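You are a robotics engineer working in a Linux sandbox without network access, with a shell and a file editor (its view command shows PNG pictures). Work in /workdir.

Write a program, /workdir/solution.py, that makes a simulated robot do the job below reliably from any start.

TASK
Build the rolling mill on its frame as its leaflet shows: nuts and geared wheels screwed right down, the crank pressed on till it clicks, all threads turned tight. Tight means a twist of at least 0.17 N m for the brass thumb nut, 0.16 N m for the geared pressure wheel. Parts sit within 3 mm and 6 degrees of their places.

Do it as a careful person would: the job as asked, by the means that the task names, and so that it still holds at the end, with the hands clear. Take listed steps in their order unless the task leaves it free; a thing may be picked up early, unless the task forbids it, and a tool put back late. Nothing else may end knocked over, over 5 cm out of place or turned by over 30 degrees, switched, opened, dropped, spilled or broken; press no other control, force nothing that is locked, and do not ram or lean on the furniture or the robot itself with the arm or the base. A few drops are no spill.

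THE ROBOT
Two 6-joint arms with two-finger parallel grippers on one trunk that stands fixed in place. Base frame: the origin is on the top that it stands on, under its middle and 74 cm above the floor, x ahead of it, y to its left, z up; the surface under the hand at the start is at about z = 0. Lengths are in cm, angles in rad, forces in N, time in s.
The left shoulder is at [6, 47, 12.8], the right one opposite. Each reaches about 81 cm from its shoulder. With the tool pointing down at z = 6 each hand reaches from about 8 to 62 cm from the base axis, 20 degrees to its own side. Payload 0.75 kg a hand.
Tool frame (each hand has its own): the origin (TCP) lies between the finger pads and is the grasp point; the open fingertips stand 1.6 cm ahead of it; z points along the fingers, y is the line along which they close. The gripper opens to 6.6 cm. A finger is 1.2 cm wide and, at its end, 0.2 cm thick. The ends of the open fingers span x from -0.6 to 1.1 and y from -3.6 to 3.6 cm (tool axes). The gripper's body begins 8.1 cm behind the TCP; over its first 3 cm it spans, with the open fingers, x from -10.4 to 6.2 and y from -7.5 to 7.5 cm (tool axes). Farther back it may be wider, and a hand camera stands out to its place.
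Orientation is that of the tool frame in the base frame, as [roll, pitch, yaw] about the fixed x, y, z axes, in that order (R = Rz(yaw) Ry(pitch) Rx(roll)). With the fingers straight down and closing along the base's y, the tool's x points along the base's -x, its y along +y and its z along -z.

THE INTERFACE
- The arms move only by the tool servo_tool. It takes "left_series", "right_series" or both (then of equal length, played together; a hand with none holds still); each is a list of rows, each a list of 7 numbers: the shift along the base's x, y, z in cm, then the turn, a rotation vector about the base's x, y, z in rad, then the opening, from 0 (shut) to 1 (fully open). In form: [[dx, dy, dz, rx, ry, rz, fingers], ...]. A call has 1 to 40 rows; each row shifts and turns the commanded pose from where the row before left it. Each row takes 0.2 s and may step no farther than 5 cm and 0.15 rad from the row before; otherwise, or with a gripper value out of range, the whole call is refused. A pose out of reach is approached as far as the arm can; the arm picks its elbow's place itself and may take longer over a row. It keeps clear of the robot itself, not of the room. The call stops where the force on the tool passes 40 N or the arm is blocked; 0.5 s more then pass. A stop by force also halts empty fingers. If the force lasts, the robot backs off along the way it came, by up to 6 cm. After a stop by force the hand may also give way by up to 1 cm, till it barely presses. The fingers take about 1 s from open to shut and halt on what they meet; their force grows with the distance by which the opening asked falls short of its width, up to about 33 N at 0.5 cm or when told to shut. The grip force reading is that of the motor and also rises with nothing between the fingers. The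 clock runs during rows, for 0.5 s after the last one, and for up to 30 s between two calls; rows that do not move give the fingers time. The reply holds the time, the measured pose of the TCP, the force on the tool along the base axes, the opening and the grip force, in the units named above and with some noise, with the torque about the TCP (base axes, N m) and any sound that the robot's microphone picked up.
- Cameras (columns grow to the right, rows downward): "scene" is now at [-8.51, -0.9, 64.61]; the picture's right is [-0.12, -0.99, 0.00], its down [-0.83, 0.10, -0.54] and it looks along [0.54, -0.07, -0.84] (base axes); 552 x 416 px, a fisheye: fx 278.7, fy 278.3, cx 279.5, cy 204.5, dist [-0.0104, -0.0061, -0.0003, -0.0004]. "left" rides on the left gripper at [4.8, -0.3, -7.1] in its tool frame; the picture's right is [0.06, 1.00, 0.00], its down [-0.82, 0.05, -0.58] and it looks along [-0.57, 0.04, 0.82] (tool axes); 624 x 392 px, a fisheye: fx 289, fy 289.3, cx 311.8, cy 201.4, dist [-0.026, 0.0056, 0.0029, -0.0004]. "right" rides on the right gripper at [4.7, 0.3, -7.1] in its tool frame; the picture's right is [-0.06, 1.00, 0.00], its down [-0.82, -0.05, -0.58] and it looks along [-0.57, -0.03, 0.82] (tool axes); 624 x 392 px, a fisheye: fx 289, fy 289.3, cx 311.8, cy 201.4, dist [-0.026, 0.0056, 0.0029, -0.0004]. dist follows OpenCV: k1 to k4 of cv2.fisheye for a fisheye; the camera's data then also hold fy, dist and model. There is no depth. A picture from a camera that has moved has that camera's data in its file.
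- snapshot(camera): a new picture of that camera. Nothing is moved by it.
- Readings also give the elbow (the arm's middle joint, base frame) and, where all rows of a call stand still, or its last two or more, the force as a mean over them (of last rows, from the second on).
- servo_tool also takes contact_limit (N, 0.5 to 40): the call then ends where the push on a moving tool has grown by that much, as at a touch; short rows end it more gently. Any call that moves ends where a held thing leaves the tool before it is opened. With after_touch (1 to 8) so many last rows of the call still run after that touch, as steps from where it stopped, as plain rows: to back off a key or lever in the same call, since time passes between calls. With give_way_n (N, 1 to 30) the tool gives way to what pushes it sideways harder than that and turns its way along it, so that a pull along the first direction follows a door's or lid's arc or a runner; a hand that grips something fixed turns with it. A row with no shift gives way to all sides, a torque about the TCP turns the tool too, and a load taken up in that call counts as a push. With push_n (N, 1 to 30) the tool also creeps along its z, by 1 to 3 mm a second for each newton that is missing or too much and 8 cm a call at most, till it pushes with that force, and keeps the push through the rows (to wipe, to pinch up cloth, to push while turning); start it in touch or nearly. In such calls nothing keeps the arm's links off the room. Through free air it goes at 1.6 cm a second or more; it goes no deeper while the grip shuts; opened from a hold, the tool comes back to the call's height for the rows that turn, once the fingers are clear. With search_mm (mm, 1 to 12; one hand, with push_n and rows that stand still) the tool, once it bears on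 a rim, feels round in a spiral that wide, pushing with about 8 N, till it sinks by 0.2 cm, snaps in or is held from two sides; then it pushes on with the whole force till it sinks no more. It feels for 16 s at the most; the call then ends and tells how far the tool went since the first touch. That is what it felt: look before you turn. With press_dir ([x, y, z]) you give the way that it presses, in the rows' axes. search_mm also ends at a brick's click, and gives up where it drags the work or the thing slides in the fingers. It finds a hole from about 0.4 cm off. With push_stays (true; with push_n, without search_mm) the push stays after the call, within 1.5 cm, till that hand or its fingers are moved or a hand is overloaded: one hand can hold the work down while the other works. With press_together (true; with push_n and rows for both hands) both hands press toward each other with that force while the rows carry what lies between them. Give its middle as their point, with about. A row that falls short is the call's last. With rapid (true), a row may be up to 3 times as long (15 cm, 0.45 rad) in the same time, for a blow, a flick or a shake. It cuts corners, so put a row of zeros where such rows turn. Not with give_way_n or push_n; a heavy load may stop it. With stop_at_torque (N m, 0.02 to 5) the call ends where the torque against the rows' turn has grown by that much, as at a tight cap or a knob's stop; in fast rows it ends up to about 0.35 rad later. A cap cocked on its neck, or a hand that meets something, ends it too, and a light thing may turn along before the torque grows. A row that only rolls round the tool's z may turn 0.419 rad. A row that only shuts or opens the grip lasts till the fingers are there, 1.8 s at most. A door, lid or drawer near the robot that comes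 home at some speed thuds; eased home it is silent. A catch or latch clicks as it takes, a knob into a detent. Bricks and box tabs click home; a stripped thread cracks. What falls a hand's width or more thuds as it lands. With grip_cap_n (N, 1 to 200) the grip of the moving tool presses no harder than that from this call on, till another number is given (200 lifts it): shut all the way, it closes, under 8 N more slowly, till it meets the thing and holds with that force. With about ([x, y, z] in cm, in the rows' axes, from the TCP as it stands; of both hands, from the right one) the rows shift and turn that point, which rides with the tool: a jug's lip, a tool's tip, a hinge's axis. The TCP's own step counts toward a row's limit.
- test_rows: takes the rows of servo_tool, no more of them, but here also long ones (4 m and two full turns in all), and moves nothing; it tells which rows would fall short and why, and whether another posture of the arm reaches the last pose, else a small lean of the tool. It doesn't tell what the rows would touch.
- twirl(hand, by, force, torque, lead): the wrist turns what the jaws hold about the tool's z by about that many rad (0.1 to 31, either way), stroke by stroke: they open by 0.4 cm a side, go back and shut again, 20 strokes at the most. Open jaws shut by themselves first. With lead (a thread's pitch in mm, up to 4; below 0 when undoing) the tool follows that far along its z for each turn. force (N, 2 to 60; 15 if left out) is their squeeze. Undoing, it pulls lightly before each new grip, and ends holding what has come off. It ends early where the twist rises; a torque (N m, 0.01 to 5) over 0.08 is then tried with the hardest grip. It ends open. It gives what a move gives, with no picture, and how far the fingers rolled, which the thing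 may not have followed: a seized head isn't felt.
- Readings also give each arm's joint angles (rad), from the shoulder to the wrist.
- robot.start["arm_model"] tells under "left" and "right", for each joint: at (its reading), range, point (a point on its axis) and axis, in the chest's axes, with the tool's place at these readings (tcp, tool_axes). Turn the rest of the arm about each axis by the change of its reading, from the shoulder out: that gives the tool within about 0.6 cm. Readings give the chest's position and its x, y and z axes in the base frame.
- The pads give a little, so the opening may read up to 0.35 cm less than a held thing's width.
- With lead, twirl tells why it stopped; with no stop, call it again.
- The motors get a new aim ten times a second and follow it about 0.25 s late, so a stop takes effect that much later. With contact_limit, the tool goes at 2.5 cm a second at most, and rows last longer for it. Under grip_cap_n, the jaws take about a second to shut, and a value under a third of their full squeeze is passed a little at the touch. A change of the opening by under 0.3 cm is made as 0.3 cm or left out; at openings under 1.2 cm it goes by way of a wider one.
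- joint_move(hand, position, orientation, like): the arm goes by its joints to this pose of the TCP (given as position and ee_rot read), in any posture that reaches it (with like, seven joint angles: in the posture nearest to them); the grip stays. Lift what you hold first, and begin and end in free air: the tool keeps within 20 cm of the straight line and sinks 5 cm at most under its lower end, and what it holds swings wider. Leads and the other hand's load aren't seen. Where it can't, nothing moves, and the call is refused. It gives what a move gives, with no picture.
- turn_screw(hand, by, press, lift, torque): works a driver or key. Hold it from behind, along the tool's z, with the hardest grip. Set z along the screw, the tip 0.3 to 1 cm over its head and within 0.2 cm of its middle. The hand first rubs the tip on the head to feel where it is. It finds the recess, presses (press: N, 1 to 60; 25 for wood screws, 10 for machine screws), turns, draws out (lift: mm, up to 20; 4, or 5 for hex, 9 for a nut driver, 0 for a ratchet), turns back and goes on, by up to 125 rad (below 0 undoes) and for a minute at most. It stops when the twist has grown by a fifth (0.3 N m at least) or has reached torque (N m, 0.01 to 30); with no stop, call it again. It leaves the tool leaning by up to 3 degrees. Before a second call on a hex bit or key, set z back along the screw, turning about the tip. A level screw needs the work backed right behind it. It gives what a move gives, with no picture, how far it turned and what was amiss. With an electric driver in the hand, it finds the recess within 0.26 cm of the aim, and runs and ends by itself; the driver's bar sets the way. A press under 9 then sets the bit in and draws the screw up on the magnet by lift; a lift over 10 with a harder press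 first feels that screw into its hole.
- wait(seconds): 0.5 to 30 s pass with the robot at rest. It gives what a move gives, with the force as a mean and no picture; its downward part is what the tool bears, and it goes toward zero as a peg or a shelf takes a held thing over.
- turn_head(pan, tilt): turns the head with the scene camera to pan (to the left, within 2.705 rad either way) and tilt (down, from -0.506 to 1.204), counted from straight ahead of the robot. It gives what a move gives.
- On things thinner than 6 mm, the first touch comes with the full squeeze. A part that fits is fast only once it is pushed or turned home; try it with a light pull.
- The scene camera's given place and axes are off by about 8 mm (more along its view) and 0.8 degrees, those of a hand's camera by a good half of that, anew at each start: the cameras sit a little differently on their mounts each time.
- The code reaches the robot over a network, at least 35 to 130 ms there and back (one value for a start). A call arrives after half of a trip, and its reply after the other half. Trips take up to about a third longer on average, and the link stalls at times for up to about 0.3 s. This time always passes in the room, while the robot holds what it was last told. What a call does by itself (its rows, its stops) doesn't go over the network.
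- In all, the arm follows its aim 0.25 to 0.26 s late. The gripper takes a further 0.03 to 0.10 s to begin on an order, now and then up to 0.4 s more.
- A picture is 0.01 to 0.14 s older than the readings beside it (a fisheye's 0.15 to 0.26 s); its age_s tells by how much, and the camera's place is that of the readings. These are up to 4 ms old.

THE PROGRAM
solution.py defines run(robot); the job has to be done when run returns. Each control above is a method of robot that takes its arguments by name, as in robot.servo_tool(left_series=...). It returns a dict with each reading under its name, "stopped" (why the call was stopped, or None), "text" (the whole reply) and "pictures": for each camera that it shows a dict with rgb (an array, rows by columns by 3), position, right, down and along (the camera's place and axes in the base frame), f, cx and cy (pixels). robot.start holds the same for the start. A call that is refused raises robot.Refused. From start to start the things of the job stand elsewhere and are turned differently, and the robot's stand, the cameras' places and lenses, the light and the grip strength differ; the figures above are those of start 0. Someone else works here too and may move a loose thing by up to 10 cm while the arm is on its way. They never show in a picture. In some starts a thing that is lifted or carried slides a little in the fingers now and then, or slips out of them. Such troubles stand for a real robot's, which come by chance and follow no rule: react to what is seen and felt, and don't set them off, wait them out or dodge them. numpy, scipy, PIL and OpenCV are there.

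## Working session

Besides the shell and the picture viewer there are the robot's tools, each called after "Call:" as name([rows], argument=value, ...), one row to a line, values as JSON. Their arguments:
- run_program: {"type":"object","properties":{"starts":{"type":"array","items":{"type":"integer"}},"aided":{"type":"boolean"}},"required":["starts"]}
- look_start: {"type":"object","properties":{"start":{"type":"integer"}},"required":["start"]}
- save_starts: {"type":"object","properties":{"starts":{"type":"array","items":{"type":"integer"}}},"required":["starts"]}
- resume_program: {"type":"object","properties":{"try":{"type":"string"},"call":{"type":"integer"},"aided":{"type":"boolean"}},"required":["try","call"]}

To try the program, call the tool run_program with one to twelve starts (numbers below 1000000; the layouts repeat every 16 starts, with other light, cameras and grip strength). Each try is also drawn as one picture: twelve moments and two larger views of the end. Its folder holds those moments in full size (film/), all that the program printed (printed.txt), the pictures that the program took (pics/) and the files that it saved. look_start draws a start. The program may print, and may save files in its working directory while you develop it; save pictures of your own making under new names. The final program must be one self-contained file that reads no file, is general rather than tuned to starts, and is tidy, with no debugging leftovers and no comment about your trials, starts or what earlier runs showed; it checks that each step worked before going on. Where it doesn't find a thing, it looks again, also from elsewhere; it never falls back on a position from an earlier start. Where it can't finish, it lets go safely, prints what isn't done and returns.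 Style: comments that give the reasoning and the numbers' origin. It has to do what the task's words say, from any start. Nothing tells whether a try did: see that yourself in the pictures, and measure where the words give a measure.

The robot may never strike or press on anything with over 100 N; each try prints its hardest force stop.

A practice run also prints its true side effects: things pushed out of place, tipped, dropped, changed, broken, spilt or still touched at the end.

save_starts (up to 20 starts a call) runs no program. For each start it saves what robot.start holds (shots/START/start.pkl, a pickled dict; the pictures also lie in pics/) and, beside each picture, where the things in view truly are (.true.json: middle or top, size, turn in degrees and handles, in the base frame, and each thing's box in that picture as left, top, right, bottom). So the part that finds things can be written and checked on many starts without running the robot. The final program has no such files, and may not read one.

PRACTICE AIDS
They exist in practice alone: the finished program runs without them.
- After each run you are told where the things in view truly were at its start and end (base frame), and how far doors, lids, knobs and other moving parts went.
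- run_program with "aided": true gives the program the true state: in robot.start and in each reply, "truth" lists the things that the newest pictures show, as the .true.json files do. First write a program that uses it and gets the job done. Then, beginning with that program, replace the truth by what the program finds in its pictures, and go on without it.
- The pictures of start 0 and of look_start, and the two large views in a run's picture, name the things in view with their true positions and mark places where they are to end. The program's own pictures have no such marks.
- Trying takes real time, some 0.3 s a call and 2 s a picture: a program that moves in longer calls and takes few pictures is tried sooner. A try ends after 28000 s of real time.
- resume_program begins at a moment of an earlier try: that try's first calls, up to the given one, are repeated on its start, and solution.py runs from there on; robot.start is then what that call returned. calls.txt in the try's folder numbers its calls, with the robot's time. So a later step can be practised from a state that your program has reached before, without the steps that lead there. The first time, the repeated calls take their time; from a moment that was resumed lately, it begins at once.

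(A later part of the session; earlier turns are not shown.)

```bash
cd /workdir/dev && ls src && wc -l src/* && cat src/e_arm.py
```

```text
a_geom.py
b_shape.py
c_models.py
d_fit.py
e_arm.py
f_cell.py
g_hand.py
h_job.py
   203 src/a_geom.py
   208 src/b_shape.py
   181 src/c_models.py
   359 src/d_fit.py
   304 src/e_arm.py
   286 src/f_cell.py
   276 src/g_hand.py
   272 src/h_job.py
  2089 total
from d_fit import *  # DEV
# ------------------------------------------------------------------------------------------------
# An arm.  All poses from here on are in the mill's axes.
# ------------------------------------------------------------------------------------------------
class Trouble(Exception):
    """A step did not work out; the text tells what was seen or felt."""


class Missing(Trouble):
    """A trouble that trying again would not mend."""


def box_points(x0, x1, y0, y1, z0, z1, gap=2.6):
    spans = (np.linspace(a, b, 1 + math.ceil((b - a) / gap)) for a, b in ((x0, x1), (y0, y1), (z0, z1)))
    return list(itertools.product(*spans))


# The hand behind its fingers, as the other hand's camera shows it: rail, camera, and the bracket
# opposite.  The links are balls from the hand's motor to the wrist, the elbow and the shoulder.
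HAND_BODY = np.array(box_points(-3, 2.8, -7.5, 7.5, -11, -8.1, 3) + box_points(4.2, 6.2, -1.1, 1.1, -9, -7)
                     + box_points(-10.4, -5.5, -2.3, 2.3, -14.5, -9.6))
LINK_RADIUS = 3.3

# How far a joint's command leads it while it moves against friction (rad): found by stepping the
# command to and fro.  A command anywhere between these two limits leaves the joint standing.
PLAY = vec(5.2, 5.0, 5.6, 1.3, 1.6, 4.8) / 1000
GIVE = vec(4, 3.9, 3.2, 10.9, 5.0, 20) / 1e5      # rad for each N cm
ARM_LENGTH = 59.9       # shoulder to wrist: 60.6 with a straight elbow, which is too poorly steered
JOINT_STEP, ROW_SHIFT, ROW_TURN = 0.2, 3.6, 0.125     # the most for a row, with room left for PLAY

# How far the readings may be from the truth: the arm's foot, its joints' zeros, the camera's seat.
BASE_DOUBT, MOUNT_DOUBT = (1.5, 1.5, 0.2, 0.3, 0.3, 2.0), (0.45, 0.45, 0.8, 0.3, 0.3, 0.3)
JOINT_DOUBT = (1.5, 0.7, 0.7, 3, 2, 2.5)
MODEL_DOUBT = doubt(0.06, 0.06, 0.06, 0.15, 0.15, 0.15)      # what all that leaves unexplained


def reading_pose(reply, side):
    return pose(reply[side + "_position"], Rotation.from_euler("xyz", reply[side + "_ee_rot"]).as_matrix())


class Arm:
    """Moves one arm by its joints, and learns from its own pictures where it truly is.

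    The robot takes steps of the tool's commanded pose, so each row is the step between the poses of
    two sets of commanded joint angles. `q` holds the angles as they are read, and `lead` how far
    the command is ahead of them, apart from the sag under gravity.
    """

    def __init__(self, robot, side, base):
        self.robot, self.side, self.sign = robot, side, 1 if side == "left" else -1
        self.base, self.told_base, self.zeros, self.errors, self.sightings = base, base, np.zeros(6), np.zeros(18), {}
        self.mount = self.told_mount = inv(reading_pose(robot.start, side)) @ Camera(robot.start["pictures"][side]).T
        self.cover = self.prior = np.diag(np.concatenate([
            np.diag(doubt(*BASE_DOUBT)), np.radians(JOINT_DOUBT) ** 2, np.diag(doubt(*MOUNT_DOUBT))]))
        self.white = bench_colour(robot.start["pictures"][side]["rgb"])
        self.lead, self.load, self.opening, self.held = np.zeros(6), 0.0, FULL_OPENING, None
        self.read(robot.start)

    def read(self, reply):
        self.reply, self.width = reply, reply[self.side + "_gripper_width"]
        # The position reads to 0.1 mm and the angles only to 1.5 mrad, so it refines them.
        q, T = np.delete(reply[self.side + "_joint angles"], 2), reading_pose(reply, self.side)
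        J, off = jacobian(self.side, q, T), -untwist(inv(T) @ forward(self.side, q))
        self.q = q + J.T @ np.linalg.solve(J @ J.T + np.diag([25, 25, 25, 1, 1, 1]), off)
        if self.held:
            self.held.X = self.tool() @ self.held.hold
        return reply

    def tool(self, q=None):
        return self.base @ forward(self.side, (self.q if q is None else q) + self.zeros)

    def joints(self, T):
        """The readings at which the tool is truly at T; None if the arm can't work there."""
        q = inverse(self.side, inv(self.base) @ T)
        return q - self.zeros if q is not None and self.slack(q - self.zeros) > 0 else None

    @staticmethod
    def slack(q):
        """How far (rad) a posture is from the joints' stops and from a straight elbow or wrist."""
        return min((q - JOINT_MIN).min() - 0.05, (JOINT_MAX - q).min() - 0.05, q[2] - 0.42, q[4] - 0.25, 2.1 - abs(q[3]))

    def eased(self, T, pivot, length=ARM_LENGTH):
        """The pose T, leant about a point just so far that the wrist is within the arm's length."""
        shoulder = apply(self.base, SHOULDER[self.side])
        for _ in range(3):
            wrist = apply(T, -HAND * EZ)
            axis = np.cross(wrist - pivot, unit(shoulder - wrist))
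            excess = max(norm(wrist - shoulder) - length, 0)
            T = pose(pivot) @ turn(axis, min(math.degrees(excess / (norm(axis) + 1e-6)), 30)) @ pose(-pivot) @ T
        return T

    def raised(self, q, up, aside=(0, 0)):
        """The posture with the tool that much higher, and drawn in where the arm is too short for that."""
        T = shift(*aside, up) @ forward(self.side, q)
        wrist = apply(T, -HAND * EZ) - SHOULDER[self.side]
        length = max(norm(wrist - (*aside, up)), ARM_LENGTH - 1.4)
        inward = min(math.sqrt(max(length ** 2 - wrist[2] ** 2, 100)) / norm(wrist[:2]) - 1, 0)
        higher = inverse(self.side, shift(*wrist[:2] * inward) @ T)
        return q if higher is None else np.clip(higher, JOINT_MIN + 0.06, JOINT_MAX - 0.06)

    def sag(self, q):
        """How far each joint hangs from its command."""
        links = link_poses(self.side, q)
        return sum(-weight * GIVE * jacobian(self.side, q, pose(links[j][:3, 3]))[2] * (np.arange(6) < j)
                   for j, weight in ((2, 3.3), (3, 5.3), (6, 4.4 + self.load)))

    def bear(self, load):
        """From now on the hand carries that many newtons, while its command stays where it is."""
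        before, self.load = self.sag(self.q), load
        self.lead = self.lead + self.sag(self.q) - before

    def play(self, q):
        return PLAY + 0.32 * np.abs(self.sag(q))

    def gaps(self, room, postures, opening=None, load=None):
        """For each posture, the least gap to the room; `load` is a (shape, pose in the tool's axes)."""
        links = link_poses(self.side, np.atleast_2d(postures) + self.zeros)
        hand = [Fingers(self.width if opening is None else opening).hull(), HAND_BODY]
        if load:
            hand.append(apply(load[1], load[0].skin[::len(load[0].skin) // 70]))
        hand = np.vstack(hand)
        shoulder, elbow, wrist, tcp = (links[j][:, None, :3, 3] for j in (1, 2, 3, 6))
        chain = [a + (b - a) * np.array(shares)[:, None] for a, b, shares in (
            (wrist, tcp, (0.15, 0.3)), (elbow, wrist, np.linspace(0, 1, 8)), (shoulder, elbow, (0.4, 0.6, 0.8)))]
        points = np.concatenate([hand @ links[6][:, :3, :3].transpose(0, 2, 1) + tcp] + chain, 1)
        radii = np.where(np.arange(points.shape[1]) < len(hand), 0, LINK_RADIUS)
        return room.gaps(apply(self.base, points), radii).min(1)

    def send(self, postures, leads, rest=0, **options):
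        """One row for each posture, commanded with its lead, then `rest` rows that stand still."""
        commands = [q - self.sag(q) + lead for q, lead in zip([self.q, *postures], [self.lead, *leads])]
        poses, rows, fingers = forward(self.side, commands), [], float(np.clip(self.opening / FULL_OPENING, 0, 1))
        for A, B in zip(poses, poses[1:]):
            step = np.concatenate([B[:3, 3] - A[:3, 3], log_rot(B @ inv(A))])
            most = 0.415 if np.allclose(A[:3, 2:], B[:3, 2:]) else 0.148     # a pure roll may be longer
            n = max(1, math.ceil(norm(step[:3]) / 4.9), math.ceil(norm(step[3:]) / most))
            rows += [(step / n).tolist() + [fingers]] * n
        rows += [[0.0] * 6 + [fingers]] * rest
        for i in range(0, len(rows), 40):
            reply = self.read(self.robot.servo_tool(**{self.side + "_series": rows[i:i + 40]}, **options))
            if reply["stopped"]:
                break
        # A stop puts the command back to about where the tool is.
        self.lead = np.zeros(6) if reply["stopped"] else commands[-1] + self.sag(self.q) - self.q
        thing = self.held
        if thing and ("left the tool" in str(reply["stopped"]) or self.width < 0.4 * thing.grasp.width):
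            self.held = None
            self.bear(0)
            thing.lose()
            raise Trouble(f"the {thing.kind} slipped out of the fingers")
        return reply

    def follow(self, postures, free=True, **options):
        """Goes through postures with friction made up for, and comes to rest.

        A joint's command changes sides only when the joint has some way to go in the new direction."""
        play, mark, sides = self.play(postures[-1]), self.q, [np.zeros(6)]
        for q in postures:
            moves = (np.abs(q - mark) > 0.1 * play) | ((q - mark) * sides[-1] > 0)
            sides.append(np.where(moves, np.sign(q - mark), sides[-1]))
            mark = np.where(moves, q, mark)
        leads, steps = np.array(sides[1:]) * play, np.diff([self.q, *postures], axis=0)
        reply = self.send(postures, leads, 2, **options)
        if free and not reply["stopped"]:
            # A joint that has just moved freely trails by its play; the rest of its error lies in
            # where the command is thought to be, and is put right by saying so.
            last = np.abs(np.where(np.cumprod(leads[::-1] == leads[-1], 0), steps[::-1], 0).sum(0))
            self.lead = np.where(last > 2 * play + 0.004, leads[-1], np.clip(self.lead, -play, play))
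        return reply

    def press(self, q, point, force):
        """Aims at a posture, and beyond it by what the joints give under a force (N) at a point."""
        torques = force @ jacobian(self.side, q + self.zeros, inv(self.base) @ pose(point))[:3]
        lead = GIVE * torques + np.tanh(2 * GIVE * torques / self.play(q)) * self.play(q)
        return self.send(np.linspace(self.q, q, 6)[1:], np.linspace(self.lead, lead, 6)[1:], 2)

    def paced(self, corners, pace):
        """Postures along straight lines in joint space, one to a row: slow at corners and at full stretch."""
        postures = []
        for a, b in zip([self.q, *corners], corners):
            fine = np.linspace(a, b, 17)
            poses = forward(self.side, fine)
            rows = np.cumsum([0] + [
                max(np.abs(b - a).max() / 16 / JOINT_STEP, norm(B[:3, 3] - A[:3, 3]) / ROW_SHIFT,
                    math.radians(angle_between(A, B)) / ROW_TURN) / (pace * np.clip((q[2] - 0.3) / 0.5, 0.3, 1))
                for q, A, B in zip(fine, poses, poses[1:])])
            done = np.cumsum([0.4] + [1] * math.ceil(rows[-1] - 1.1) + [0.5, 0.2])
            postures += [a + (b - a) * s for s in np.interp(done * rows[-1] / done[-1], rows, np.linspace(0, 1, 17))]
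        return postures

    def line(self, T, step, start=None):
        """Postures that take the tool straight to T, `step` cm to a row."""
        A = self.tool(start)
        n = max(1, math.ceil(max(norm(T[:3, 3] - A[:3, 3]), angle_between(A, T) / 4) / step))
        postures = [inverse(self.side, inv(self.base) @ blend(A, T, (i + 1) / n)) for i in range(n)]
        if any(q is None or self.slack(q - self.zeros) < -0.12 for q in postures):
            raise Trouble(f"the {self.side} arm can't follow that line")
        return [q - self.zeros for q in postures]

    def nudge(self, T, pivot, step, least=1.0):
        """Postures for a short way to T, exact at the pivot and up to a degree off in their lean.

        A stiff joint that would have less than its play to go can't be placed that finely, so it
        stays where it is and the joints beyond it make up for that."""
        q, free = self.line(T, 99)[-1], np.ones(6, bool)
        J = jacobian(self.side, q + self.zeros, inv(self.base) @ pose(pivot)) * vec(1, 1, 1, 2, 2, 2)[:, None]
        for j in (0, 1, 2):
            if abs(q[j] - self.q[j]) < least * self.play(q)[j] * (0.4 if j == 2 else 1):
                free[j], rows = False, np.arange(6) != (2 if j == 2 and not free[1] else 6)
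                q[free] += np.linalg.lstsq(J[rows][:, free], J[rows, j] * (q[j] - self.q[j]), rcond=None)[0]
                q[j] = self.q[j]
        return np.linspace(self.q, q, 1 + len(self.line(T, step)))[1:]

    @property
    def roll(self):
        """The last joint's angle (rad), counted clockwise as seen along the fingers."""
        return ROLL_SIGN[self.side] * self.q[5]

    @property
    def twist(self):
        """The torque (N m) against a clockwise roll of the hand, with the joint's own friction."""
        return -np.dot(self.reply[self.side + "_wrist_torque"], forward(self.side, self.q)[:3, 2])

    def spin(self, angle, rate=0.4, **options):
        """Rolls the hand by an angle, `rate` rad to a row, while the other commands stay as they are."""
        end = self.q + ROLL_SIGN[self.side] * angle * np.eye(6)[5]
        postures = np.linspace(self.q, end, 2 + int(abs(angle) / rate))[1:]
        return self.send(postures, [self.lead] * len(postures), **options)

    def grip(self, opening, **options):
        """Moves the fingers. The joints are slackened first, or the hand would creep on meanwhile."""
        self.send([self.q], [np.zeros(6)])
        self.opening = opening
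        return self.send([self.q], [self.lead], **options)

    def picture(self):
        """A new picture, placed where the arm's model has the camera."""
        view = View(self.robot.snapshot(camera=self.side)["pictures"][self.side], self.white)
        view.screens, view.q = [(Fingers(self.width), inv(self.mount))], self.q
        return view.placed(self.tool() @ self.mount)

    def sensitivity(self, q):
        """How the camera's pose, in its own axes, depends on the 18 errors of the arm's model."""
        eye = self.tool(q) @ self.mount
        return np.hstack([adjoint(inv(eye)), jacobian(self.side, q + self.zeros, inv(self.base) @ eye), np.eye(6)])

    def calibrate(self):
        """Least squares for those errors over all sightings; those that disagree count for little."""
        for _ in range(3):
            A, b = np.linalg.inv(self.prior), -np.linalg.solve(self.prior, self.errors)
            for q, eye, weight in self.sightings.values():
                H, told = (np.eye(18)[12:], self.mount) if q is None else (self.sensitivity(q), self.tool(q) @ self.mount)
                off = untwist(inv(told) @ eye)
                surprise = off @ np.linalg.solve(np.linalg.inv(weight) + H @ self.cover @ H.T, off)
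                G = H.T @ weight / (1 + (surprise / 25) ** 2)
                A, b = A + G @ H, b + G @ off
            self.errors = self.errors + np.linalg.solve(A, b)
            self.base, self.zeros = twist(self.errors[:6]) @ self.told_base, self.errors[6:12]
            self.mount = self.told_mount @ twist(self.errors[12:])
        self.cover = np.linalg.inv(A)

    def place_by_frame(self, view, others):
        """The view, placed by the frame's edges in it, which also improves the model; else None."""
        self.base = twist(self.errors[:6]) @ self.told_base
        view = view.placed(self.tool(view.q) @ self.mount)
        frame, X, H = SHAPES["frame"], np.eye(4), self.sensitivity(view.q)
        if view.shows(frame.skin[::25]).mean() < 0.15:
            return None
        cover = 2 * (H @ self.cover @ H.T + MODEL_DOUBT)
        far = norm(view.T[:3, 3] - frame.middle)
        pixels = view.f[0] * math.sqrt(np.trace(cover[:3, :3]) / far ** 2 + np.trace(cover[3:, 3:]))
        if pixels > 6:
            X = seek([(view, view.open_pixels(others))], "frame", X, cover, view.T)[0]
        fit = Fit([view], frame, X, cover, others, view.T, reach=9)
        log("frame", self.side, "px", pixels, "edges", fit.edges, "n", fit.count, "moved", untwist(shift(z=-10) @ fit.X @ shift(z=10)) * DEG)  # DEV
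        if fit.edges < 0.3 or fit.count < 60:
            return None
        # One sighting is kept for each neighbourhood of postures, since those err together.
        self.sightings[tuple(np.round(view.q / 0.25))] = (view.q, *fit.camera_alone(view.T, MODEL_DOUBT))
        self.calibrate()
        view = view.placed(inv(fit.X) @ view.T)
        self.base = view.T @ inv(self.tool(view.q) @ self.mount) @ self.base     # exact for moves from here
        return view

    def place_by_fingers(self, views):
        """Finds the camera's seat on the hand: the open fingers are what stays dark in all views."""
        light = np.sort([view.rgb for view in views], 0)[-4:-1].mean(0)
        view = View({**self.robot.start["pictures"][self.side], "rgb": light.astype(np.uint8)}, self.white)
        view.T, fingers = self.mount, Fingers(self.width)
        p, t, _ = fingers.seen_edges(None)
        dark = (light.mean(2) < 0.42 * self.white.mean()).astype(np.uint8)
        away = cv2.distanceTransform(dark, cv2.DIST_L2, 3) + cv2.distanceTransform(1 - dark, cv2.DIST_L2, 3)
        shifts = box_points(-1.3, 1.3, -1.3, 1.3, -2.2, 2.2, 0.17) @ view.T[:3, :3].T
        best = shifts[np.minimum(sample(away, view.project(p + shifts[:, None])), 10).mean(1).argmin()]
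        fit = Fit([view], fingers, pose(best), doubt(*MOUNT_DOUBT), about=view.T)
        log("fingers", self.side, fit.edges, untwist(inv(view.T) @ fit.X @ view.T) * DEG)  # DEV
        if fit.edges < 0.5:
            raise Trouble(f"the {self.side} camera does not show its own fingers")
        self.sightings["fingers"] = (None, *fit.camera_alone(view.T, doubt(0.02, 0.02, 0.03, 0.1, 0.1, 0.2)))
        self.calibrate()
        for view in views:
            view.screens = [(fingers, inv(self.mount))]
```

```bash
cd /workdir/dev && cat src/h_job.py
```

```text
from g_hand import *  # DEV
# ------------------------------------------------------------------------------------------------
# The job: the leaflet's steps in their order.
# ------------------------------------------------------------------------------------------------
DRIVE_AXIS, TOP_AXIS, SHOE_TOP, BRIDGE_BASE, BRIDGE_TOP = 8.47, 12.13, 14.45, 15.0, 16.2
SIDES = (("gear side", 1), ("crank side", -1))


def block_seats(kind, z, drop):
    return [Seat(f"{side} {kind}", kind, shift(0, s * HOUSING_Y, z), PILLAR_TOP - z, drop) for side, s in SIDES]


SEATS = [
    *block_seats("saddle", SEAT, 1.8),
    Seat("drive roll", "drive roll", shift(z=DRIVE_AXIS), PILLAR_TOP + 1.9 - DRIVE_AXIS),
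    *block_seats("spacer", 8.45, 1.2),
    Seat("top roll", "top roll", shift(z=TOP_AXIS), PILLAR_TOP + 1.9 - TOP_AXIS),
    *block_seats("shoe", 12.09, 1.2),
    Seat("gear guard", "guard", shift(0, PIN_Y - 1.2, PLATE_TOP), PIN_TOP - PLATE_TOP, berth=(0, 2.5, 3)),
    Seat("feed guide", "guide", shift(POST_X, 0, PLATE_TOP), POST_TOP - PLATE_TOP, berth=(0, 0, 6)),
    Seat("bridge", "bridge", shift(z=BRIDGE_BASE), STUD_TOP - BRIDGE_BASE, berth=(0, 0, 1.5)),
    *(Seat(f"{side} nut", "nut", shift(-s * STUD_X, s * HOUSING_Y, BRIDGE_TOP), STUD_TOP - BRIDGE_TOP, 0.6) for side, s in SIDES),
    *(Seat(f"{side} wheel", "wheel", shift(0, s * HOUSING_Y, SHOE_TOP), BRIDGE_TOP - SHOE_TOP, 1.3) for side, s in SIDES),
    Seat("tee handle", "tee", shift(z=BRIDGE_TOP), 3.6, berth=(0, 0, 2)),
    Seat("crank", "crank", shift(0, -5.4, DRIVE_AXIS) @ ALONG_Y @ turn(EZ, -90), 1.95, berth=(0, 0, 2)),
]

STROKE = 5.8    # rad: what the hand's last joint can turn, less a margin
# The twist (N m) that counts as tight, over that of a freely running thread.  The task asks for 0.17;
# the joint's friction grows by a third of its load, and the reading scatters by 0.03.
TIGHT = 0.31


class Job(Handler):
    # ---- putting a part in its place ----

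    def offer(self, arm, seat):
        """Holds a part just off its seat, lined up by sight; gives the pose that it is to take."""
        thing, room = arm.held, self.room(arm.held)
        X = self.seat_effort(arm, room, seat, thing.grasp)[1]
        self.carry(arm, X @ pose(seat.berth + seat.entry * EZ))
        for _ in range(3):
            askew = thing.kind in THREADED and (lean_of(thing.hold) > 6 or norm(apply(thing.hold, thing.grasp.point)[:2]) > 0.35)
            if askew or self.seat_effort(arm, room, seat, thing.grasp.as_held(thing.hold), 0.35)[0] == math.inf:
                raise Trouble(f"the {thing.kind} has shifted too far in the fingers")
            self.steer(arm, X @ shift(z=seat.entry + 0.6))
            self.look(arm)
            off = untwist(inv(X @ shift(z=seat.entry + 0.6)) @ thing.X)
            log("offer", off * DEG)  # DEV
            if norm(off[:2]) < 0.25 and norm(off[3:]) < 0.12:
                break
        return X

    def enter(self, arm, X, entry):
        """Dabs the part on to its place till it sinks in, each time a little farther off the middle.

        The arm pushes with about 25 N for each cm that it falls short, and 10 N can pivot a tall
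        part in the fingers, so a dab goes down in two halves."""
        for k in range(18):
            aim = X @ shift(*0.011 * k * SCATTER[k, :2].clip(-1.5, 1.5), entry)
            for height in (0.4, 0.25):
                if norm((inv(aim) @ arm.held.X)[:2, 3]) > 0.06:
                    self.steer(arm, aim @ shift(z=height), 0.25)
            if (self.steer(arm, aim @ shift(z=-0.25), 0.25, free=False)[2] < 0.2 + 0.1 * (k % 3)
                    and self.steer(arm, aim @ shift(z=-0.55), 0.25, free=False)[2] < 0.28):
                log("entered after", k + 1)  # DEV
                return
            self.steer(arm, aim @ shift(z=0.55), 0.25)
            self.look(arm)
        raise Trouble(f"the {arm.held.kind} does not go in")

    def slide_block(self, arm, seat, X):
        """Slides a block down between its pillars, keeping it outward so that it passes the barrel.

        It goes as far as there is room for the hand, and falls the rest of the way."""
        thing, heights = arm.held, np.arange(0, seat.entry, 0.1)
        postures = [arm.line(arm.eased(X @ shift(z=h) @ inv(thing.hold), X[:3, 3]), 99)[0] for h in heights]
        end = min(heights[np.argmax(arm.gaps(self.room(thing), postures, thing.grasp.loose) > 0.05)], seat.drop - 0.25)
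        for outward in (0.15, 0.3, 0.45):
            aim = shift(0, math.copysign(outward, X[1, 3])) @ X
            self.steer(arm, aim @ shift(z=min(2.2, seat.entry - 0.6)), 0.5, free=False, contact_limit=14)
            if self.steer(arm, aim @ shift(z=end), 0.25, free=False, contact_limit=14)[2] + end < max(1.3, end + 0.2):
                break

    def lay_roll(self, arm, seat, X):
        """Lays a roll in its grooves, midway between them, or the next blocks would not pass it."""
        for _ in range(4):
            self.steer(arm, X @ shift(z=2.2), 0.5, free=False)
            self.look(arm)
            self.enter(arm, X, 1.5)
            self.steer(arm, X @ shift(z=0.5), 0.2)
            if abs(self.steer(arm, X @ shift(z=-0.05), 0.2, free=False)[1]) < 0.09:
                break

    def set_on(self, arm, seat, X):
        """Lowers a part over its pins or its post."""
        for _ in range(3):
            if self.steer(arm, X @ shift(z=-0.2), 0.4, free=False, contact_limit=12)[2] < 0.55:
                break

    def start_thread(self, arm, seat, X):
        """Turns a nut or wheel on under a light push, and tries by a pull whether it has caught."""
        for _ in range(3):
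            self.steer(arm, X @ shift(z=0.3), 0.25, free=False)
            roll = arm.roll
            arm.spin(STROKE / 2 - roll, 0.2)
            turned = arm.held.X
            if self.steer(arm, shift(z=0.9) @ turned, 0.3, free=False)[2] < -0.7:
                return
            arm.spin(roll - arm.roll, 0.2)
            self.steer(arm, X @ shift(z=seat.entry + 0.6), free=False)
            self.look(arm)
            self.enter(arm, X, seat.entry)
        raise Trouble(f"the {seat.name} does not catch its thread")

    def press_crank(self, arm, thing):
        """Pushes on the hub with a fingertip on either side of its bore; a grip would slide before it clicks."""
        face, room = vec(0.15, 0, 2.0), self.room(thing)
        turns = [(R @ turn(EY, lean), np.sign(lean)) for R in ALL_ROUND for lean in (-50, -40, -30, -20, 20, 30, 40, 50)]
        pushes = [Grasp("crank", (face - 0.5 * s * R[:3, 0], 0, 1.3, None), R, False) for R, s in turns]     # by the tips' corners
        efforts = best({push: self.effort(arm, room, [thing.X, thing.X @ shift(z=2.5)], push, push.width)
                        - (lean_of(thing.X @ push.T) / 30) ** 2 + (lean_of(push.T) / 25) ** 2 for push in pushes}, 1)
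        if not efforts:
            raise Missing("no hand can push the crank on")
        push, = efforts
        arm.opening = push.width
        self.go(arm, arm.joints(arm.eased(thing.X @ shift(z=2.5) @ push.T, apply(thing.X @ shift(z=2.5), face))))
        self.look(arm)
        for height in (1.0, 0.5, 0.1):
            self.glide(arm, thing.X @ shift(z=height) @ push.T, 0.3, free=height > 0.8)
            log("near", untwist(inv(thing.X) @ arm.tool() @ inv(push.T)) * DEG, arm.reply[arm.side + "_force"]); self.look(arm)  # DEV
        for force in (7, 13, 18, 23, 27, 30, 33, 35):
            reply = arm.press(arm.q, apply(thing.X, face), -force * thing.X[:3, 2])
            log("press", force, lean_of(push.T), untwist(inv(thing.X) @ arm.tool() @ inv(push.T)) * DEG, reply[arm.side + "_force"], arm.width)  # DEV
            self.tr(arm, thing.X, "crank", "c"); log([(t["centre"]) for t in self.robot.calls[-1][2].get("truth", []) if t["name"][-4:] in "rankrollidge"])  # DEV
            if "click" in reply["text"] or reply["stopped"]:
                break
        self.glide(arm, thing.X @ shift(z=3) @ push.T, 0.4)

    # ---- screwing ----

    def tr(self, arm, X, kind, tag):  # DEV
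        r = self.robot.snapshot(camera=arm.side) if "truth" in arm.reply else {}  # DEV
        log(tag, self.robot.t, apply(arm.tool(), TIP * EZ) - X[:3, 3], arm.roll, arm.width, arm.reply[arm.side + "_force"], arm.twist, [(t["centre"][2], t["yaw"], t["tilt"]) for t in r.get("truth", []) if kind in t["name"] and norm(apply(self.base, t["centre"])[:2] - X[:2, 3]) < 3])  # DEV

    @staticmethod
    def take_hold(arm, seat, roll, squeeze):
        """Lifts the open fingers off a nut or wheel, rolls the hand, and takes it round its rim again."""
        tips = seat.X[:3, 3] + (0.5 if seat.kind == "nut" else 4.9) * EZ

        def posture(up, roll):
            T = arm.eased(pose(tips + (up + TIP) * EZ) @ DOWN, tips + up * EZ, ARM_LENGTH - 0.6)
            q = inverse(arm.side, inv(arm.base) @ T) - arm.zeros
            return np.append(q[:5], ROLL_SIGN[arm.side] * roll)

        arm.grip(grasps(seat.kind)[0].wide)
        arm.follow(arm.paced([posture(2.2, arm.roll)], 1))
        arm.spin(roll - arm.roll)
        arm.follow([posture(up, roll) for up in (1.4, 0.5, 0)])
        arm.grip(0, grip_cap_n=squeeze)

    def screw_down(self, arm, seat):
        """Runs a started nut or wheel down with a light grip, stroke by stroke, and turns it tight.

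        A stop on torque may turn the part back a little, so the last turns are small plain steps.
        The wheel's rim gives so long a lever that a light grip does for these too."""
        (light, firm), idle = (14, 200) if seat.kind == "nut" else (9, 15), [0.06]
        for _ in range(16):     # a nut takes 6 turns, a wheel 4
            self.take_hold(arm, seat, -STROKE / 2, light)
            stopped = arm.spin(STROKE, stop_at_torque=0.08)["stopped"]
            self.tr(arm, seat.X, seat.kind, "spun")  # DEV
            if not stopped:
                idle.append(arm.twist)
                continue
            self.take_hold(arm, seat, -0.5, firm)
            for _ in range(16):
                arm.spin(0.05)
                self.tr(arm, seat.X, seat.kind, "tight")  # DEV
                if arm.twist - np.median(idle) > TIGHT:
                    return
        raise Missing(f"the {seat.name} does not come tight")

    # ---- the steps ----

    def sits(self, arm, thing, seat):
        """Looks whether a part has gone home: it must fit the pictures better there than on its way in."""
        X, others, views = thing.X, self.placed(thing), []
        for bearing in (None, -70 * arm.sign, -10 * arm.sign):
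            if bearing is None or self.aim(arm, thing.middle, bearing, 20, 22):
                views.append(self.look(arm))
            fits = [Fit(views, thing.shape, X @ shift(z=h), doubt(0.1, 0.1, 0.25, 1, 1, 4), others, reach=6)
                    for h in np.arange(0, seat.entry + 0.6, 0.55)]
            fit = max(fits, key=lambda f: f.quality * (1.15 if f is fits[0] else 1))
            distance, angle = seat.misfit(fit.X)
            log("sits", distance, angle, fit.count, *(f"{f.quality:.2f}" for f in fits))  # DEV
            if fit.quality > 0.7 * LEAST_QUALITY[thing.kind] and distance < 0.3 and angle < 6:
                return True
        thing.X = fit.X
        if fit.quality < LEAST_QUALITY[thing.kind]:
            thing.lose()
        return False

    def fetch(self, seat):
        """Gets a part for a seat into a hand that can fit it, by way of the bench if need be.

        Gives that hand's arm, or None if a part turns out to have fallen into the seat."""
        things = [t for t in self.things if t.kind == seat.kind and not t.fitted]
        for _ in range(7):
            for thing in things:
                if thing.X is None:
                    self.find_again(thing, [seat.X @ shift(z=h) for h in np.arange(0, seat.entry + 0.6, 0.8)])
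                    if seat.kind not in (*THREADED, "crank") and np.less(seat.misfit(thing.X), (0.25, 5)).all():
                        thing.fitted = True
                        return None
            plans = [(*plan, t) for t in things if (plan := self.plan(t, seat))]
            if not plans:
                raise Missing(f"no hand can get at the {seat.kind}")
            _, arm, grasp, relay, thing = min(plans, key=lambda p: p[0])
            log("fetch", seat.name, arm.side, "lean", lean_of(thing.X @ grasp.T), grasp.point, thing.X[:3, 3], "tilt", tilt_of(thing.X), "relay", relay is not None and (relay[:3, 3], tilt_of(relay)))  # DEV
            thing.failed.append((arm, grasp))
            taken = self.pick(arm, thing, grasp)
            thing.failed.pop()
            if taken and relay is None:
                return arm
            if taken:
                self.put(arm, relay)
        raise Trouble(f"the {seat.kind} could not be taken up")

    def fit(self, seat):
        """One try at a step of the leaflet."""
        arm = self.fetch(seat)
        if arm is None:
            return
        thing, X = arm.held, self.offer(arm, seat)
        self.enter(arm, X, seat.entry)
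        {"saddle": self.slide_block, "spacer": self.slide_block, "shoe": self.slide_block,
         "drive roll": self.lay_roll, "top roll": self.lay_roll, "nut": self.start_thread,
         "wheel": self.start_thread}.get(seat.kind, self.set_on)(arm, seat, X)
        arm.held, thing.X = None, X
        if seat.kind in THREADED:
            self.screw_down(arm, seat)
        up = max(3.5, STUD_TOP + 2.5 - arm.tool()[2, 3]) * EZ
        self.release(arm, thing.grasp.loose, -5 * arm.tool()[:3, 2] if seat.kind == "crank" else up)
        if seat.kind == "crank":
            self.press_crank(arm, thing)
        arm.grip(FULL_OPENING)
        if not self.sits(arm, thing, seat):
            raise Trouble(f"the {seat.name} is not seen in its place")
        thing.fitted = True

    def free_hands(self, seat):
        """After a failed try, draws what a hand still holds back from the seat and lays it down."""
        for arm in self.arms:
            if arm.held:
                x, y, z = (inv(seat.X) @ arm.held.X)[:3, 3]
                if math.hypot(x, y) < 2.5 and -1 < z < seat.entry + 1:
                    self.steer(arm, pose((seat.entry + 1.5 - z) * seat.X[:3, 2]) @ arm.held.X, free=False)
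                self.set_aside(arm)

    def step(self, seat):
        """Does a step of the leaflet; after a slip or a miss, it begins that step again."""
        log("=====", seat.name, self.robot.t); self.robot.mark(seat.name, self)  # DEV
        for _ in range(8):
            try:
                self.free_hands(seat)
                return self.fit(seat)
            except Missing:
                raise
            except Trouble as trouble:
                print(f"{seat.name}: {trouble}")
                log("TROUBLE", trouble, len(self.robot.calls) - 1); self.robot.mark(f"{seat.name} {_}", self)  # DEV
        raise Missing(f"the {seat.name} would not go into its place")
```

```bash
cd /workdir/dev && cat src/g_hand.py
```

```text
from f_cell import *  # DEV
# ------------------------------------------------------------------------------------------------
# Handling: how each part can be held, which hand takes it, and how it is taken up and set down.
# ------------------------------------------------------------------------------------------------
ACROSS_X, ACROSS_Y, ACROSS_Z = [turn(EZ, 90), turn(EZ, -90)], [np.eye(4), turn(EZ, 180)], [turn(EX, 90), turn(EX, -90)]
ALL_ROUND = [turn(EZ, yaw) for yaw in range(0, 360, 30)]


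def block_holds(z, height):
    return ([((0, 0, z), 0.55, 2.31, ACROSS_Y), ((0, 0, height / 2), 0.35, 2.31, ACROSS_Y)]
            + [((0, s, height / 2), 0.55, 3.97, ACROSS_X) for s in SIGNS]
            + [((1.3 * s, 0, height / 2), 0.4, height, ACROSS_Z) for s in SIGNS])


# Where the pads can go on each kind: the point, how far the tips reach beyond it, the width there
# and the lines along which they may close.  A part is fitted by its first; the others serve to
# stand it up again after a fall.
HOLDS = {
    "saddle": block_holds(1.15, 2.28), "spacer": block_holds(2.3, 3.64), "shoe": block_holds(1.65, 2.27),
    "drive roll": [((0, 0, 0), 0.7, 3.48, ACROSS_X)],
    "top roll": [((0, 0, 0), 0.7, 3.48, ACROSS_X)],
    "guard": [((0, -0.7, 11.9), 0.9, 5.18, ACROSS_X), ((0, -1.1, 7), 0.4, 5.18, ACROSS_X)]
    + [((2.4 * s, -1.17, 7), 0.7, 2.1, ACROSS_Y) for s in SIGNS],
    "guide": [((-0.3, 0, 9.1), 0.9, 4.78, ACROSS_Y), ((0, 0, 4.6), 0.6, 2.36, ACROSS_Y), ((0, 0, 4.6), 0.6, 2.18, ACROSS_X)],
    "bridge": [((0, 0, 0.75), 0.45, 3.6, ACROSS_X)]
    + [((2.5 * u, HOUSING_Y * s, 0.7), 0.15, 2.4, ACROSS_Y) for u in SIGNS for s in SIGNS],
    "nut": [((0, 0, 0.9), 0.45, 2.27, ALL_ROUND)] + [((0, 0, z), 0.15, 2.27, ACROSS_X + ACROSS_Y) for z in (0.6, 0.95)],
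    "wheel": [((0, 0, 5.15), 1.1, 5.66, ALL_ROUND), ((0, 0, 4.9), 0.3, 5.66, ACROSS_Y), ((0, 0, 2.8), 0.5, 0.96, ALL_ROUND)],
    "tee": [((0, 0, 6.1), 0.9, 1.38, ACROSS_Y), ((0, 0, 3.5), 0.4, 2.84, ALL_ROUND)],
    "crank": [((0, 0, 1.25), 0.6, 2.36, ACROSS_Y), ((0, 0, 1), 0.4, 2.0, ACROSS_Z),
              ((5.68, 0, 2.6), 0.15, 1.7, ACROSS_X + ACROSS_Y)],
}
THREADED = ("nut", "wheel")
# What gets turned is held on the tool's axis, and so, for room, are the rolls.
PAD_PLACE = {"nut": 0.0, "wheel": 0.0, "drive roll": 0.1, "top roll": 0.1}
WEIGHT = {"drive roll": 5, "top roll": 5}      # N, from the force readings; the others weigh about 1
LEAST_GAP, MOST_EASE = 0.15, 5.0        # cm between hand and room; degrees of lean to gain reach
APPROACH = 2.6                          # the fingers come the last so many cm along their own axis


class Grasp:
    """One way to hold a kind. T is the tool's pose in its axes; `rests` are those it allows."""

    def __init__(self, kind, hold, R, for_fitting):
        point, depth, self.width, _ = hold
        self.T = pose(point) @ R @ DOWN @ shift(-(PAD_PLACE.get(kind, PAD_X) if for_fitting else PAD_X), 0, depth - TIP)
        self.point, self.for_fitting = vec(*point), for_fitting and (kind not in THREADED or tilt_of(R) < 1)
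        self.wide, self.loose = min(self.width + 1.8, FULL_OPENING), min(self.width + 0.7, FULL_OPENING)
        self.hand = apply(self.T, np.vstack([Fingers(self.loose).hull(), HAND_BODY]))
        self.rests = {i for i, rest in enumerate(RESTS[kind])
                      if (rest @ self.T)[2, 2] < -0.3 and apply(rest, self.hand)[:, 2].min() > LEAST_GAP}

    def as_held(self, hold):
        other = copy.copy(self)
        other.T = inv(hold)
        return other


@functools.cache
def grasps(kind):
    """Each hold with the fingers leant all round the line they close along, where the part lets them."""
    itself = Room([(SHAPES[kind].prisms, shift(z=50))])
    every = [Grasp(kind, hold, R @ turn(EY, lean), hold is HOLDS[kind][0])
             for hold in HOLDS[kind] for R in hold[3] for lean in np.arange(-180, 180, 11.25)]
    return [grasp for grasp in every if grasp.rests and itself.gaps(grasp.hand + 50 * EZ).min() > 0.1]


def lean_of(T):
    """How far (degrees) a tool's fingers are from pointing straight down."""
    return 180 - tilt_of(T)


def best(efforts, count):
    return {way: efforts[way] for way in sorted(efforts, key=efforts.get)[:count] if efforts[way] < math.inf}


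class Seat:
    """Where a part belongs. It goes there along its own -z and meets its place `entry` cm before.

    It is brought to `berth` (in its own axes, from that entry) first. It may be let go up to `drop`
    cm early, where it is guided and the fingers can't follow."""

    def __init__(self, name, kind, X, entry, drop=0.0, berth=(0, 0, 2.8)):
        self.name, self.kind, self.X, self.entry, self.drop, self.berth = name, kind, X, entry, drop, vec(*berth)
        self.poses = [X @ turn(EZ, yaw) for yaw in range(0, 360, max(int(TURN_PERIOD.get(kind, 360)), 30))]

    def misfit(self, X):
        """How far (cm) a part at X is out of this seat, and by how many degrees."""
        off, axis = inv(self.X) @ X, 1 if "roll" in self.kind else 2
        if self.kind in THREADED or self.kind == "tee" or axis == 1:    # these may stand at any turn
            return norm(off[:3, 3]), math.degrees(math.acos(min(off[axis, axis], 1)))
        return norm(off[:3, 3]), min(angle_between(X, Y) for Y in self.poses)


class Handler(Cell):
    # ---- planning ----

    @staticmethod
    def effort(arm, room, poses, grasp, opening, leeway=0.0):
        """How awkward it is for an arm to have a thing at each of these poses in turn (inf: it can't)."""
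        postures, ease, lean = [], 0.0, lean_of(poses[0] @ grasp.T)
        for X in poses if lean < 72 else ():
            T = arm.eased(X @ grasp.T, apply(X, grasp.point))
            ease = max(ease, angle_between(T, X @ grasp.T))
            postures.append(arm.joints(T) if ease < MOST_EASE + 10 * leeway else None)
            if postures[-1] is None:
                return math.inf
        gap = arm.gaps(room, postures, opening).min() + leeway if postures else 0
        if gap < LEAST_GAP:
            return math.inf
        slack, stretch = min(map(arm.slack, postures)), max(0.75 - postures[0][2], 0)
        return ease / 3 + 0.1 / (slack + 0.05) + 3 * stretch + 0.15 / gap + 0.03 * postures[0][5] ** 2 + (lean / 30) ** 2

    @staticmethod
    def lift(room, thing, X):
        """How far a thing has to go straight up to be out of what it lies in; the tee sits on a peg."""
        heights, skin = np.arange(5 if thing.kind == "tee" else 3, 16), apply(X, thing.shape.skin[::5])
        gaps = room.gaps(skin + heights[:, None, None] * EZ).min(1)
        return heights[np.argmax(gaps > 0.7)]

    def bench_ways(self, thing, X, among=None):
        """The effort for each (arm, grasp) that can take the thing up at X, or set it down there."""
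        room = self.room(thing)
        lifted = shift(z=self.lift(room, thing, X)) @ X
        return best({(arm, g): self.effort(arm, room, [X, lifted, pose(-APPROACH * (X @ g.T)[:3, 2]) @ X], g, g.wide)
                     for arm, g in among or itertools.product(self.arms, grasps(thing.kind))}, None)

    def seat_effort(self, arm, room, seat, grasp, leeway=0.0):
        """The least effort with which a thing so held goes into its seat, and the pose that it takes."""
        return min(((self.effort(arm, room, [X @ shift(z=seat.drop), X @ shift(z=seat.entry + 0.7)], grasp, grasp.loose, leeway), X)
                    for X in seat.poses), key=lambda pair: pair[0])

    def plan(self, thing, seat):
        """The effort, arm and grasp for taking a thing up, and where it must first be set down again.

        Where no grasp suits both ends, the thing is laid where a suitable one can take it. Failing
        that, it is laid so that it can be turned into such a position next, and so on."""
        room, picks, kind = self.room(thing), self.bench_ways(thing, thing.X), thing.kind
        # The guard's pins can be seen only with the camera on the side of its foot.
        goals = best({(arm, g): 2 * self.seat_effort(arm, room, seat, g)[0] + 4 * (kind == "guard" and g.T[1, 0] < 0)
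                      for arm in self.arms for g in grasps(kind) if g.for_fitting and 0 in g.rests}, None)
        picks = {way: effort + 3 * thing.failed.count(way) + 1.5 * (not way[1].for_fitting) for way, effort in picks.items()}
        log("plan", seat.name, "picks", len(picks), "ends", len(goals), "both", len(picks.keys() & goals.keys()))  # DEV
        plans = [(picks[way] + goals[way], *way, None) for way in picks if way in goals]
        for steps in (1, 2, 3):
            if plans or not picks:
                break
            for i, rest in enumerate(RESTS[kind]):
                brings, takes = (best({way: effort + (lean_of(rest @ way[1].T) / 30) ** 2
                                       for way, effort in ways.items() if i in way[1].rests}, 12) for ways in (picks, goals))
                found = self.relays(thing, rest, brings, takes) if brings and takes else ()
                plans += [(20 * steps + effort, *more) for effort, *more in itertools.islice(found, 24)]
            rests = set().union(*(g.rests for _, g in goals))
            goals = {(arm, g): 0 for g in grasps(kind) for arm in self.arms if g.rests & rests}
        return min(plans, key=lambda p: p[0], default=None)

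    def relays(self, thing, rest, brings, takes):
        """Places where one of the ways `brings` can lay a thing so that one of `takes` gets it."""
        for X in itertools.islice(self.clear_places(thing, rest), 320):
            puts = self.bench_ways(thing, X, brings)
            again = puts and self.bench_ways(thing, X, takes)
            if again:
                way = min(puts, key=lambda w: brings[w] + puts[w])
                yield brings[way] + puts[way] + min(again[w] + takes[w] for w in again), *way, X

    def clear_places(self, thing, rest):
        """Poses on bare bench, 2.5 cm clear all round; first those that both arms reach well."""
        room, spots = self.room(thing), apply(self.base, grid(10, 44, -34, 34, 4))
        skin, middle = thing.shape.skin[::len(thing.shape.skin) // 60], apply(rest, thing.shape.middle)
        for spot in sorted(spots, key=lambda p: norm(p - apply(self.base, vec(18, 0, 0)))):
            for yaw in range(0, 360, 45):
                X = flat(*spot[:2], yaw) @ shift(*-middle[:2]) @ rest
                if room.gaps(np.maximum(apply(X, skin), (-99, -99, 2.6))).min() > 2.5:
                    yield X

    # ---- taking up and setting down ----

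    def locate(self, arm, thing, anew=False):
        """Fits a thing in a new picture; with `anew`, other turns of it are tried as well."""
        view, others, shape = self.look(arm), self.placed(thing), thing.shape
        fit = Fit([view], shape, thing.X, LYING_DOUBT, others, reach=14)
        if anew:
            spot = apply(thing.X @ shape.core.T, (shape.core.lo + shape.core.hi) / 2) * (1, 1, 0)
            for _, X, _ in search([(view, view.open_pixels())], thing.kind, thing.X, spot[None], 1):
                other = Fit([view], shape, X, LYING_DOUBT, others, reach=9)
                fit = other if other.quality > 1.2 * fit.quality else fit
        log("locate", thing.kind, fit.edges, fit.colour, fit.count, fit.X[:3, 3] - thing.X[:3, 3], angle_between(fit.X, thing.X))  # DEV
        if fit.quality < LEAST_QUALITY[thing.kind]:
            thing.lose()
            raise Trouble(f"the {thing.kind} is not where it was")
        thing.X = fit.X

    @staticmethod
    def glide(arm, T, step=0.6, **options):
        """Takes the tool straight to T, with the lean that its reach calls for."""
        pivot = (T @ (arm.held.hold if arm.held else shift(z=TIP)))[:3, 3]
        T = arm.eased(T, pivot)
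        short = norm(T[:3, 3] - arm.tool()[:3, 3]) < 2 and angle_between(T, arm.tool()) < 4
        return arm.follow(arm.nudge(T, pivot, step) if short else arm.line(T, step), **options)

    def pick(self, arm, thing, grasp):
        """Takes a thing up and measures how it is held. False if it lay otherwise than was thought."""
        before, room, arm.opening = thing.X, self.room(), FULL_OPENING
        q = arm.joints(arm.eased(before @ grasp.T, apply(before, grasp.point)))
        back = -forward(arm.side, q)[:3, 2]
        stands = [arm.raised(q, far * back[2], far * back[:2]) for far in (7.5, 5, APPROACH)]
        self.go(arm, stands[np.minimum(arm.gaps(room, stands, FULL_OPENING), 0.8).argmax()])
        self.locate(arm, thing, anew=True)
        if norm(thing.X[:3, 3] - before[:3, 3]) > 1.2 or angle_between(thing.X, before) > 12:
            return False
        arm.opening = grasp.wide
        self.glide(arm, thing.X @ grasp.T @ shift(z=-APPROACH), 1.2)
        self.locate(arm, thing)
        T = thing.X @ grasp.T
        for _ in range(3):
            self.glide(arm, T)
            off = apply(inv(T) @ arm.tool(), TIP * EZ) - TIP * EZ
            log("pick error", off)  # DEV
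            if norm(off[:2]) < 0.22 and -0.25 < off[2] < 0.6:
                break
        arm.grip(0, grip_cap_n=200)
        log("grip", arm.width, grasp.width, arm.reply[arm.side + "_finger_force"])  # DEV
        # The pads give, and they sink in between a gear's teeth.
        if not 0.85 * grasp.width - 0.3 < arm.width < grasp.width + 0.25:
            width = arm.width
            self.release(arm, grasp.wide, -4 * T[:3, 2])
            raise Trouble(f"the fingers shut to {width:.1f} cm on the {thing.kind}, which is {grasp.width} cm wide")
        off = untwist(inv(arm.tool() @ shift(z=1)) @ T @ shift(z=1)) * (1, 0, 1, 0, 1, 0)      # the pads take out the rest
        up = self.lift(self.room(thing), thing, thing.X)
        thing.hold, thing.grasp, thing.clearness = shift(z=1) @ twist(off) @ shift(z=-1) @ inv(grasp.T), grasp, 0.0
        arm.held = thing
        arm.bear(WEIGHT.get(thing.kind, 1))
        self.glide(arm, shift(z=up) @ T, 1.0)
        log("lifted", up, arm.tool()[:3, 3] - T[:3, 3], arm.reply[arm.side + "_force"])  # DEV
        self.look(arm)
        return True

    def carry(self, arm, X):
        """Brings the held thing to X through free air, and has a look there."""
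        q = arm.joints(arm.eased(X @ inv(arm.held.hold), X[:3, 3]))
        if q is None:
            raise Trouble(f"the {arm.side} arm can't take the {arm.held.kind} there")
        self.go(arm, q)
        self.look(arm)

    def steer(self, arm, X, step=0.6, **options):
        """Takes the held thing straight to X; tells where it got to, in the axes of X."""
        self.glide(arm, X @ inv(arm.held.hold), step, **options)
        log("steer", untwist(inv(X) @ arm.held.X) * DEG, arm.reply[arm.side + "_force"], arm.width)  # DEV
        return (inv(X) @ arm.held.X)[:3, 3]

    def release(self, arm, opening, away):
        """Opens the fingers and draws them off along the vector `away`."""
        arm.held = None
        arm.grip(opening)
        arm.bear(0)
        self.glide(arm, pose(away) @ arm.tool(), 1.0)

    def put(self, arm, X):
        thing = arm.held
        self.carry(arm, shift(z=2.5) @ X)
        self.steer(arm, shift(z=0.4) @ X)
        self.steer(arm, shift(z=-0.15) @ X, 0.2, free=False)
        thing.X = X
        self.release(arm, thing.grasp.wide, -4 * arm.tool()[:3, 2])

    def set_aside(self, arm):
        """Lays the held thing on the bench, upright if the way it now sits in the fingers allows."""
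        thing = arm.held
        grasp, R = thing.grasp.as_held(thing.hold), DOWN @ pose(R=thing.hold[:3, :3])
        as_it_hangs = shift(z=-apply(R, thing.shape.p)[:, 2].min()) @ R
        for rest in RESTS[thing.kind] + [as_it_hangs, shift(z=1) @ as_it_hangs]:
            for X in itertools.islice(self.clear_places(thing, rest), 160 * (lean_of(rest @ grasp.T) < 55)):
                if self.bench_ways(thing, X, [(arm, grasp)]):
                    return self.put(arm, X)
        raise Trouble(f"there is no place to lay the {thing.kind}")
```

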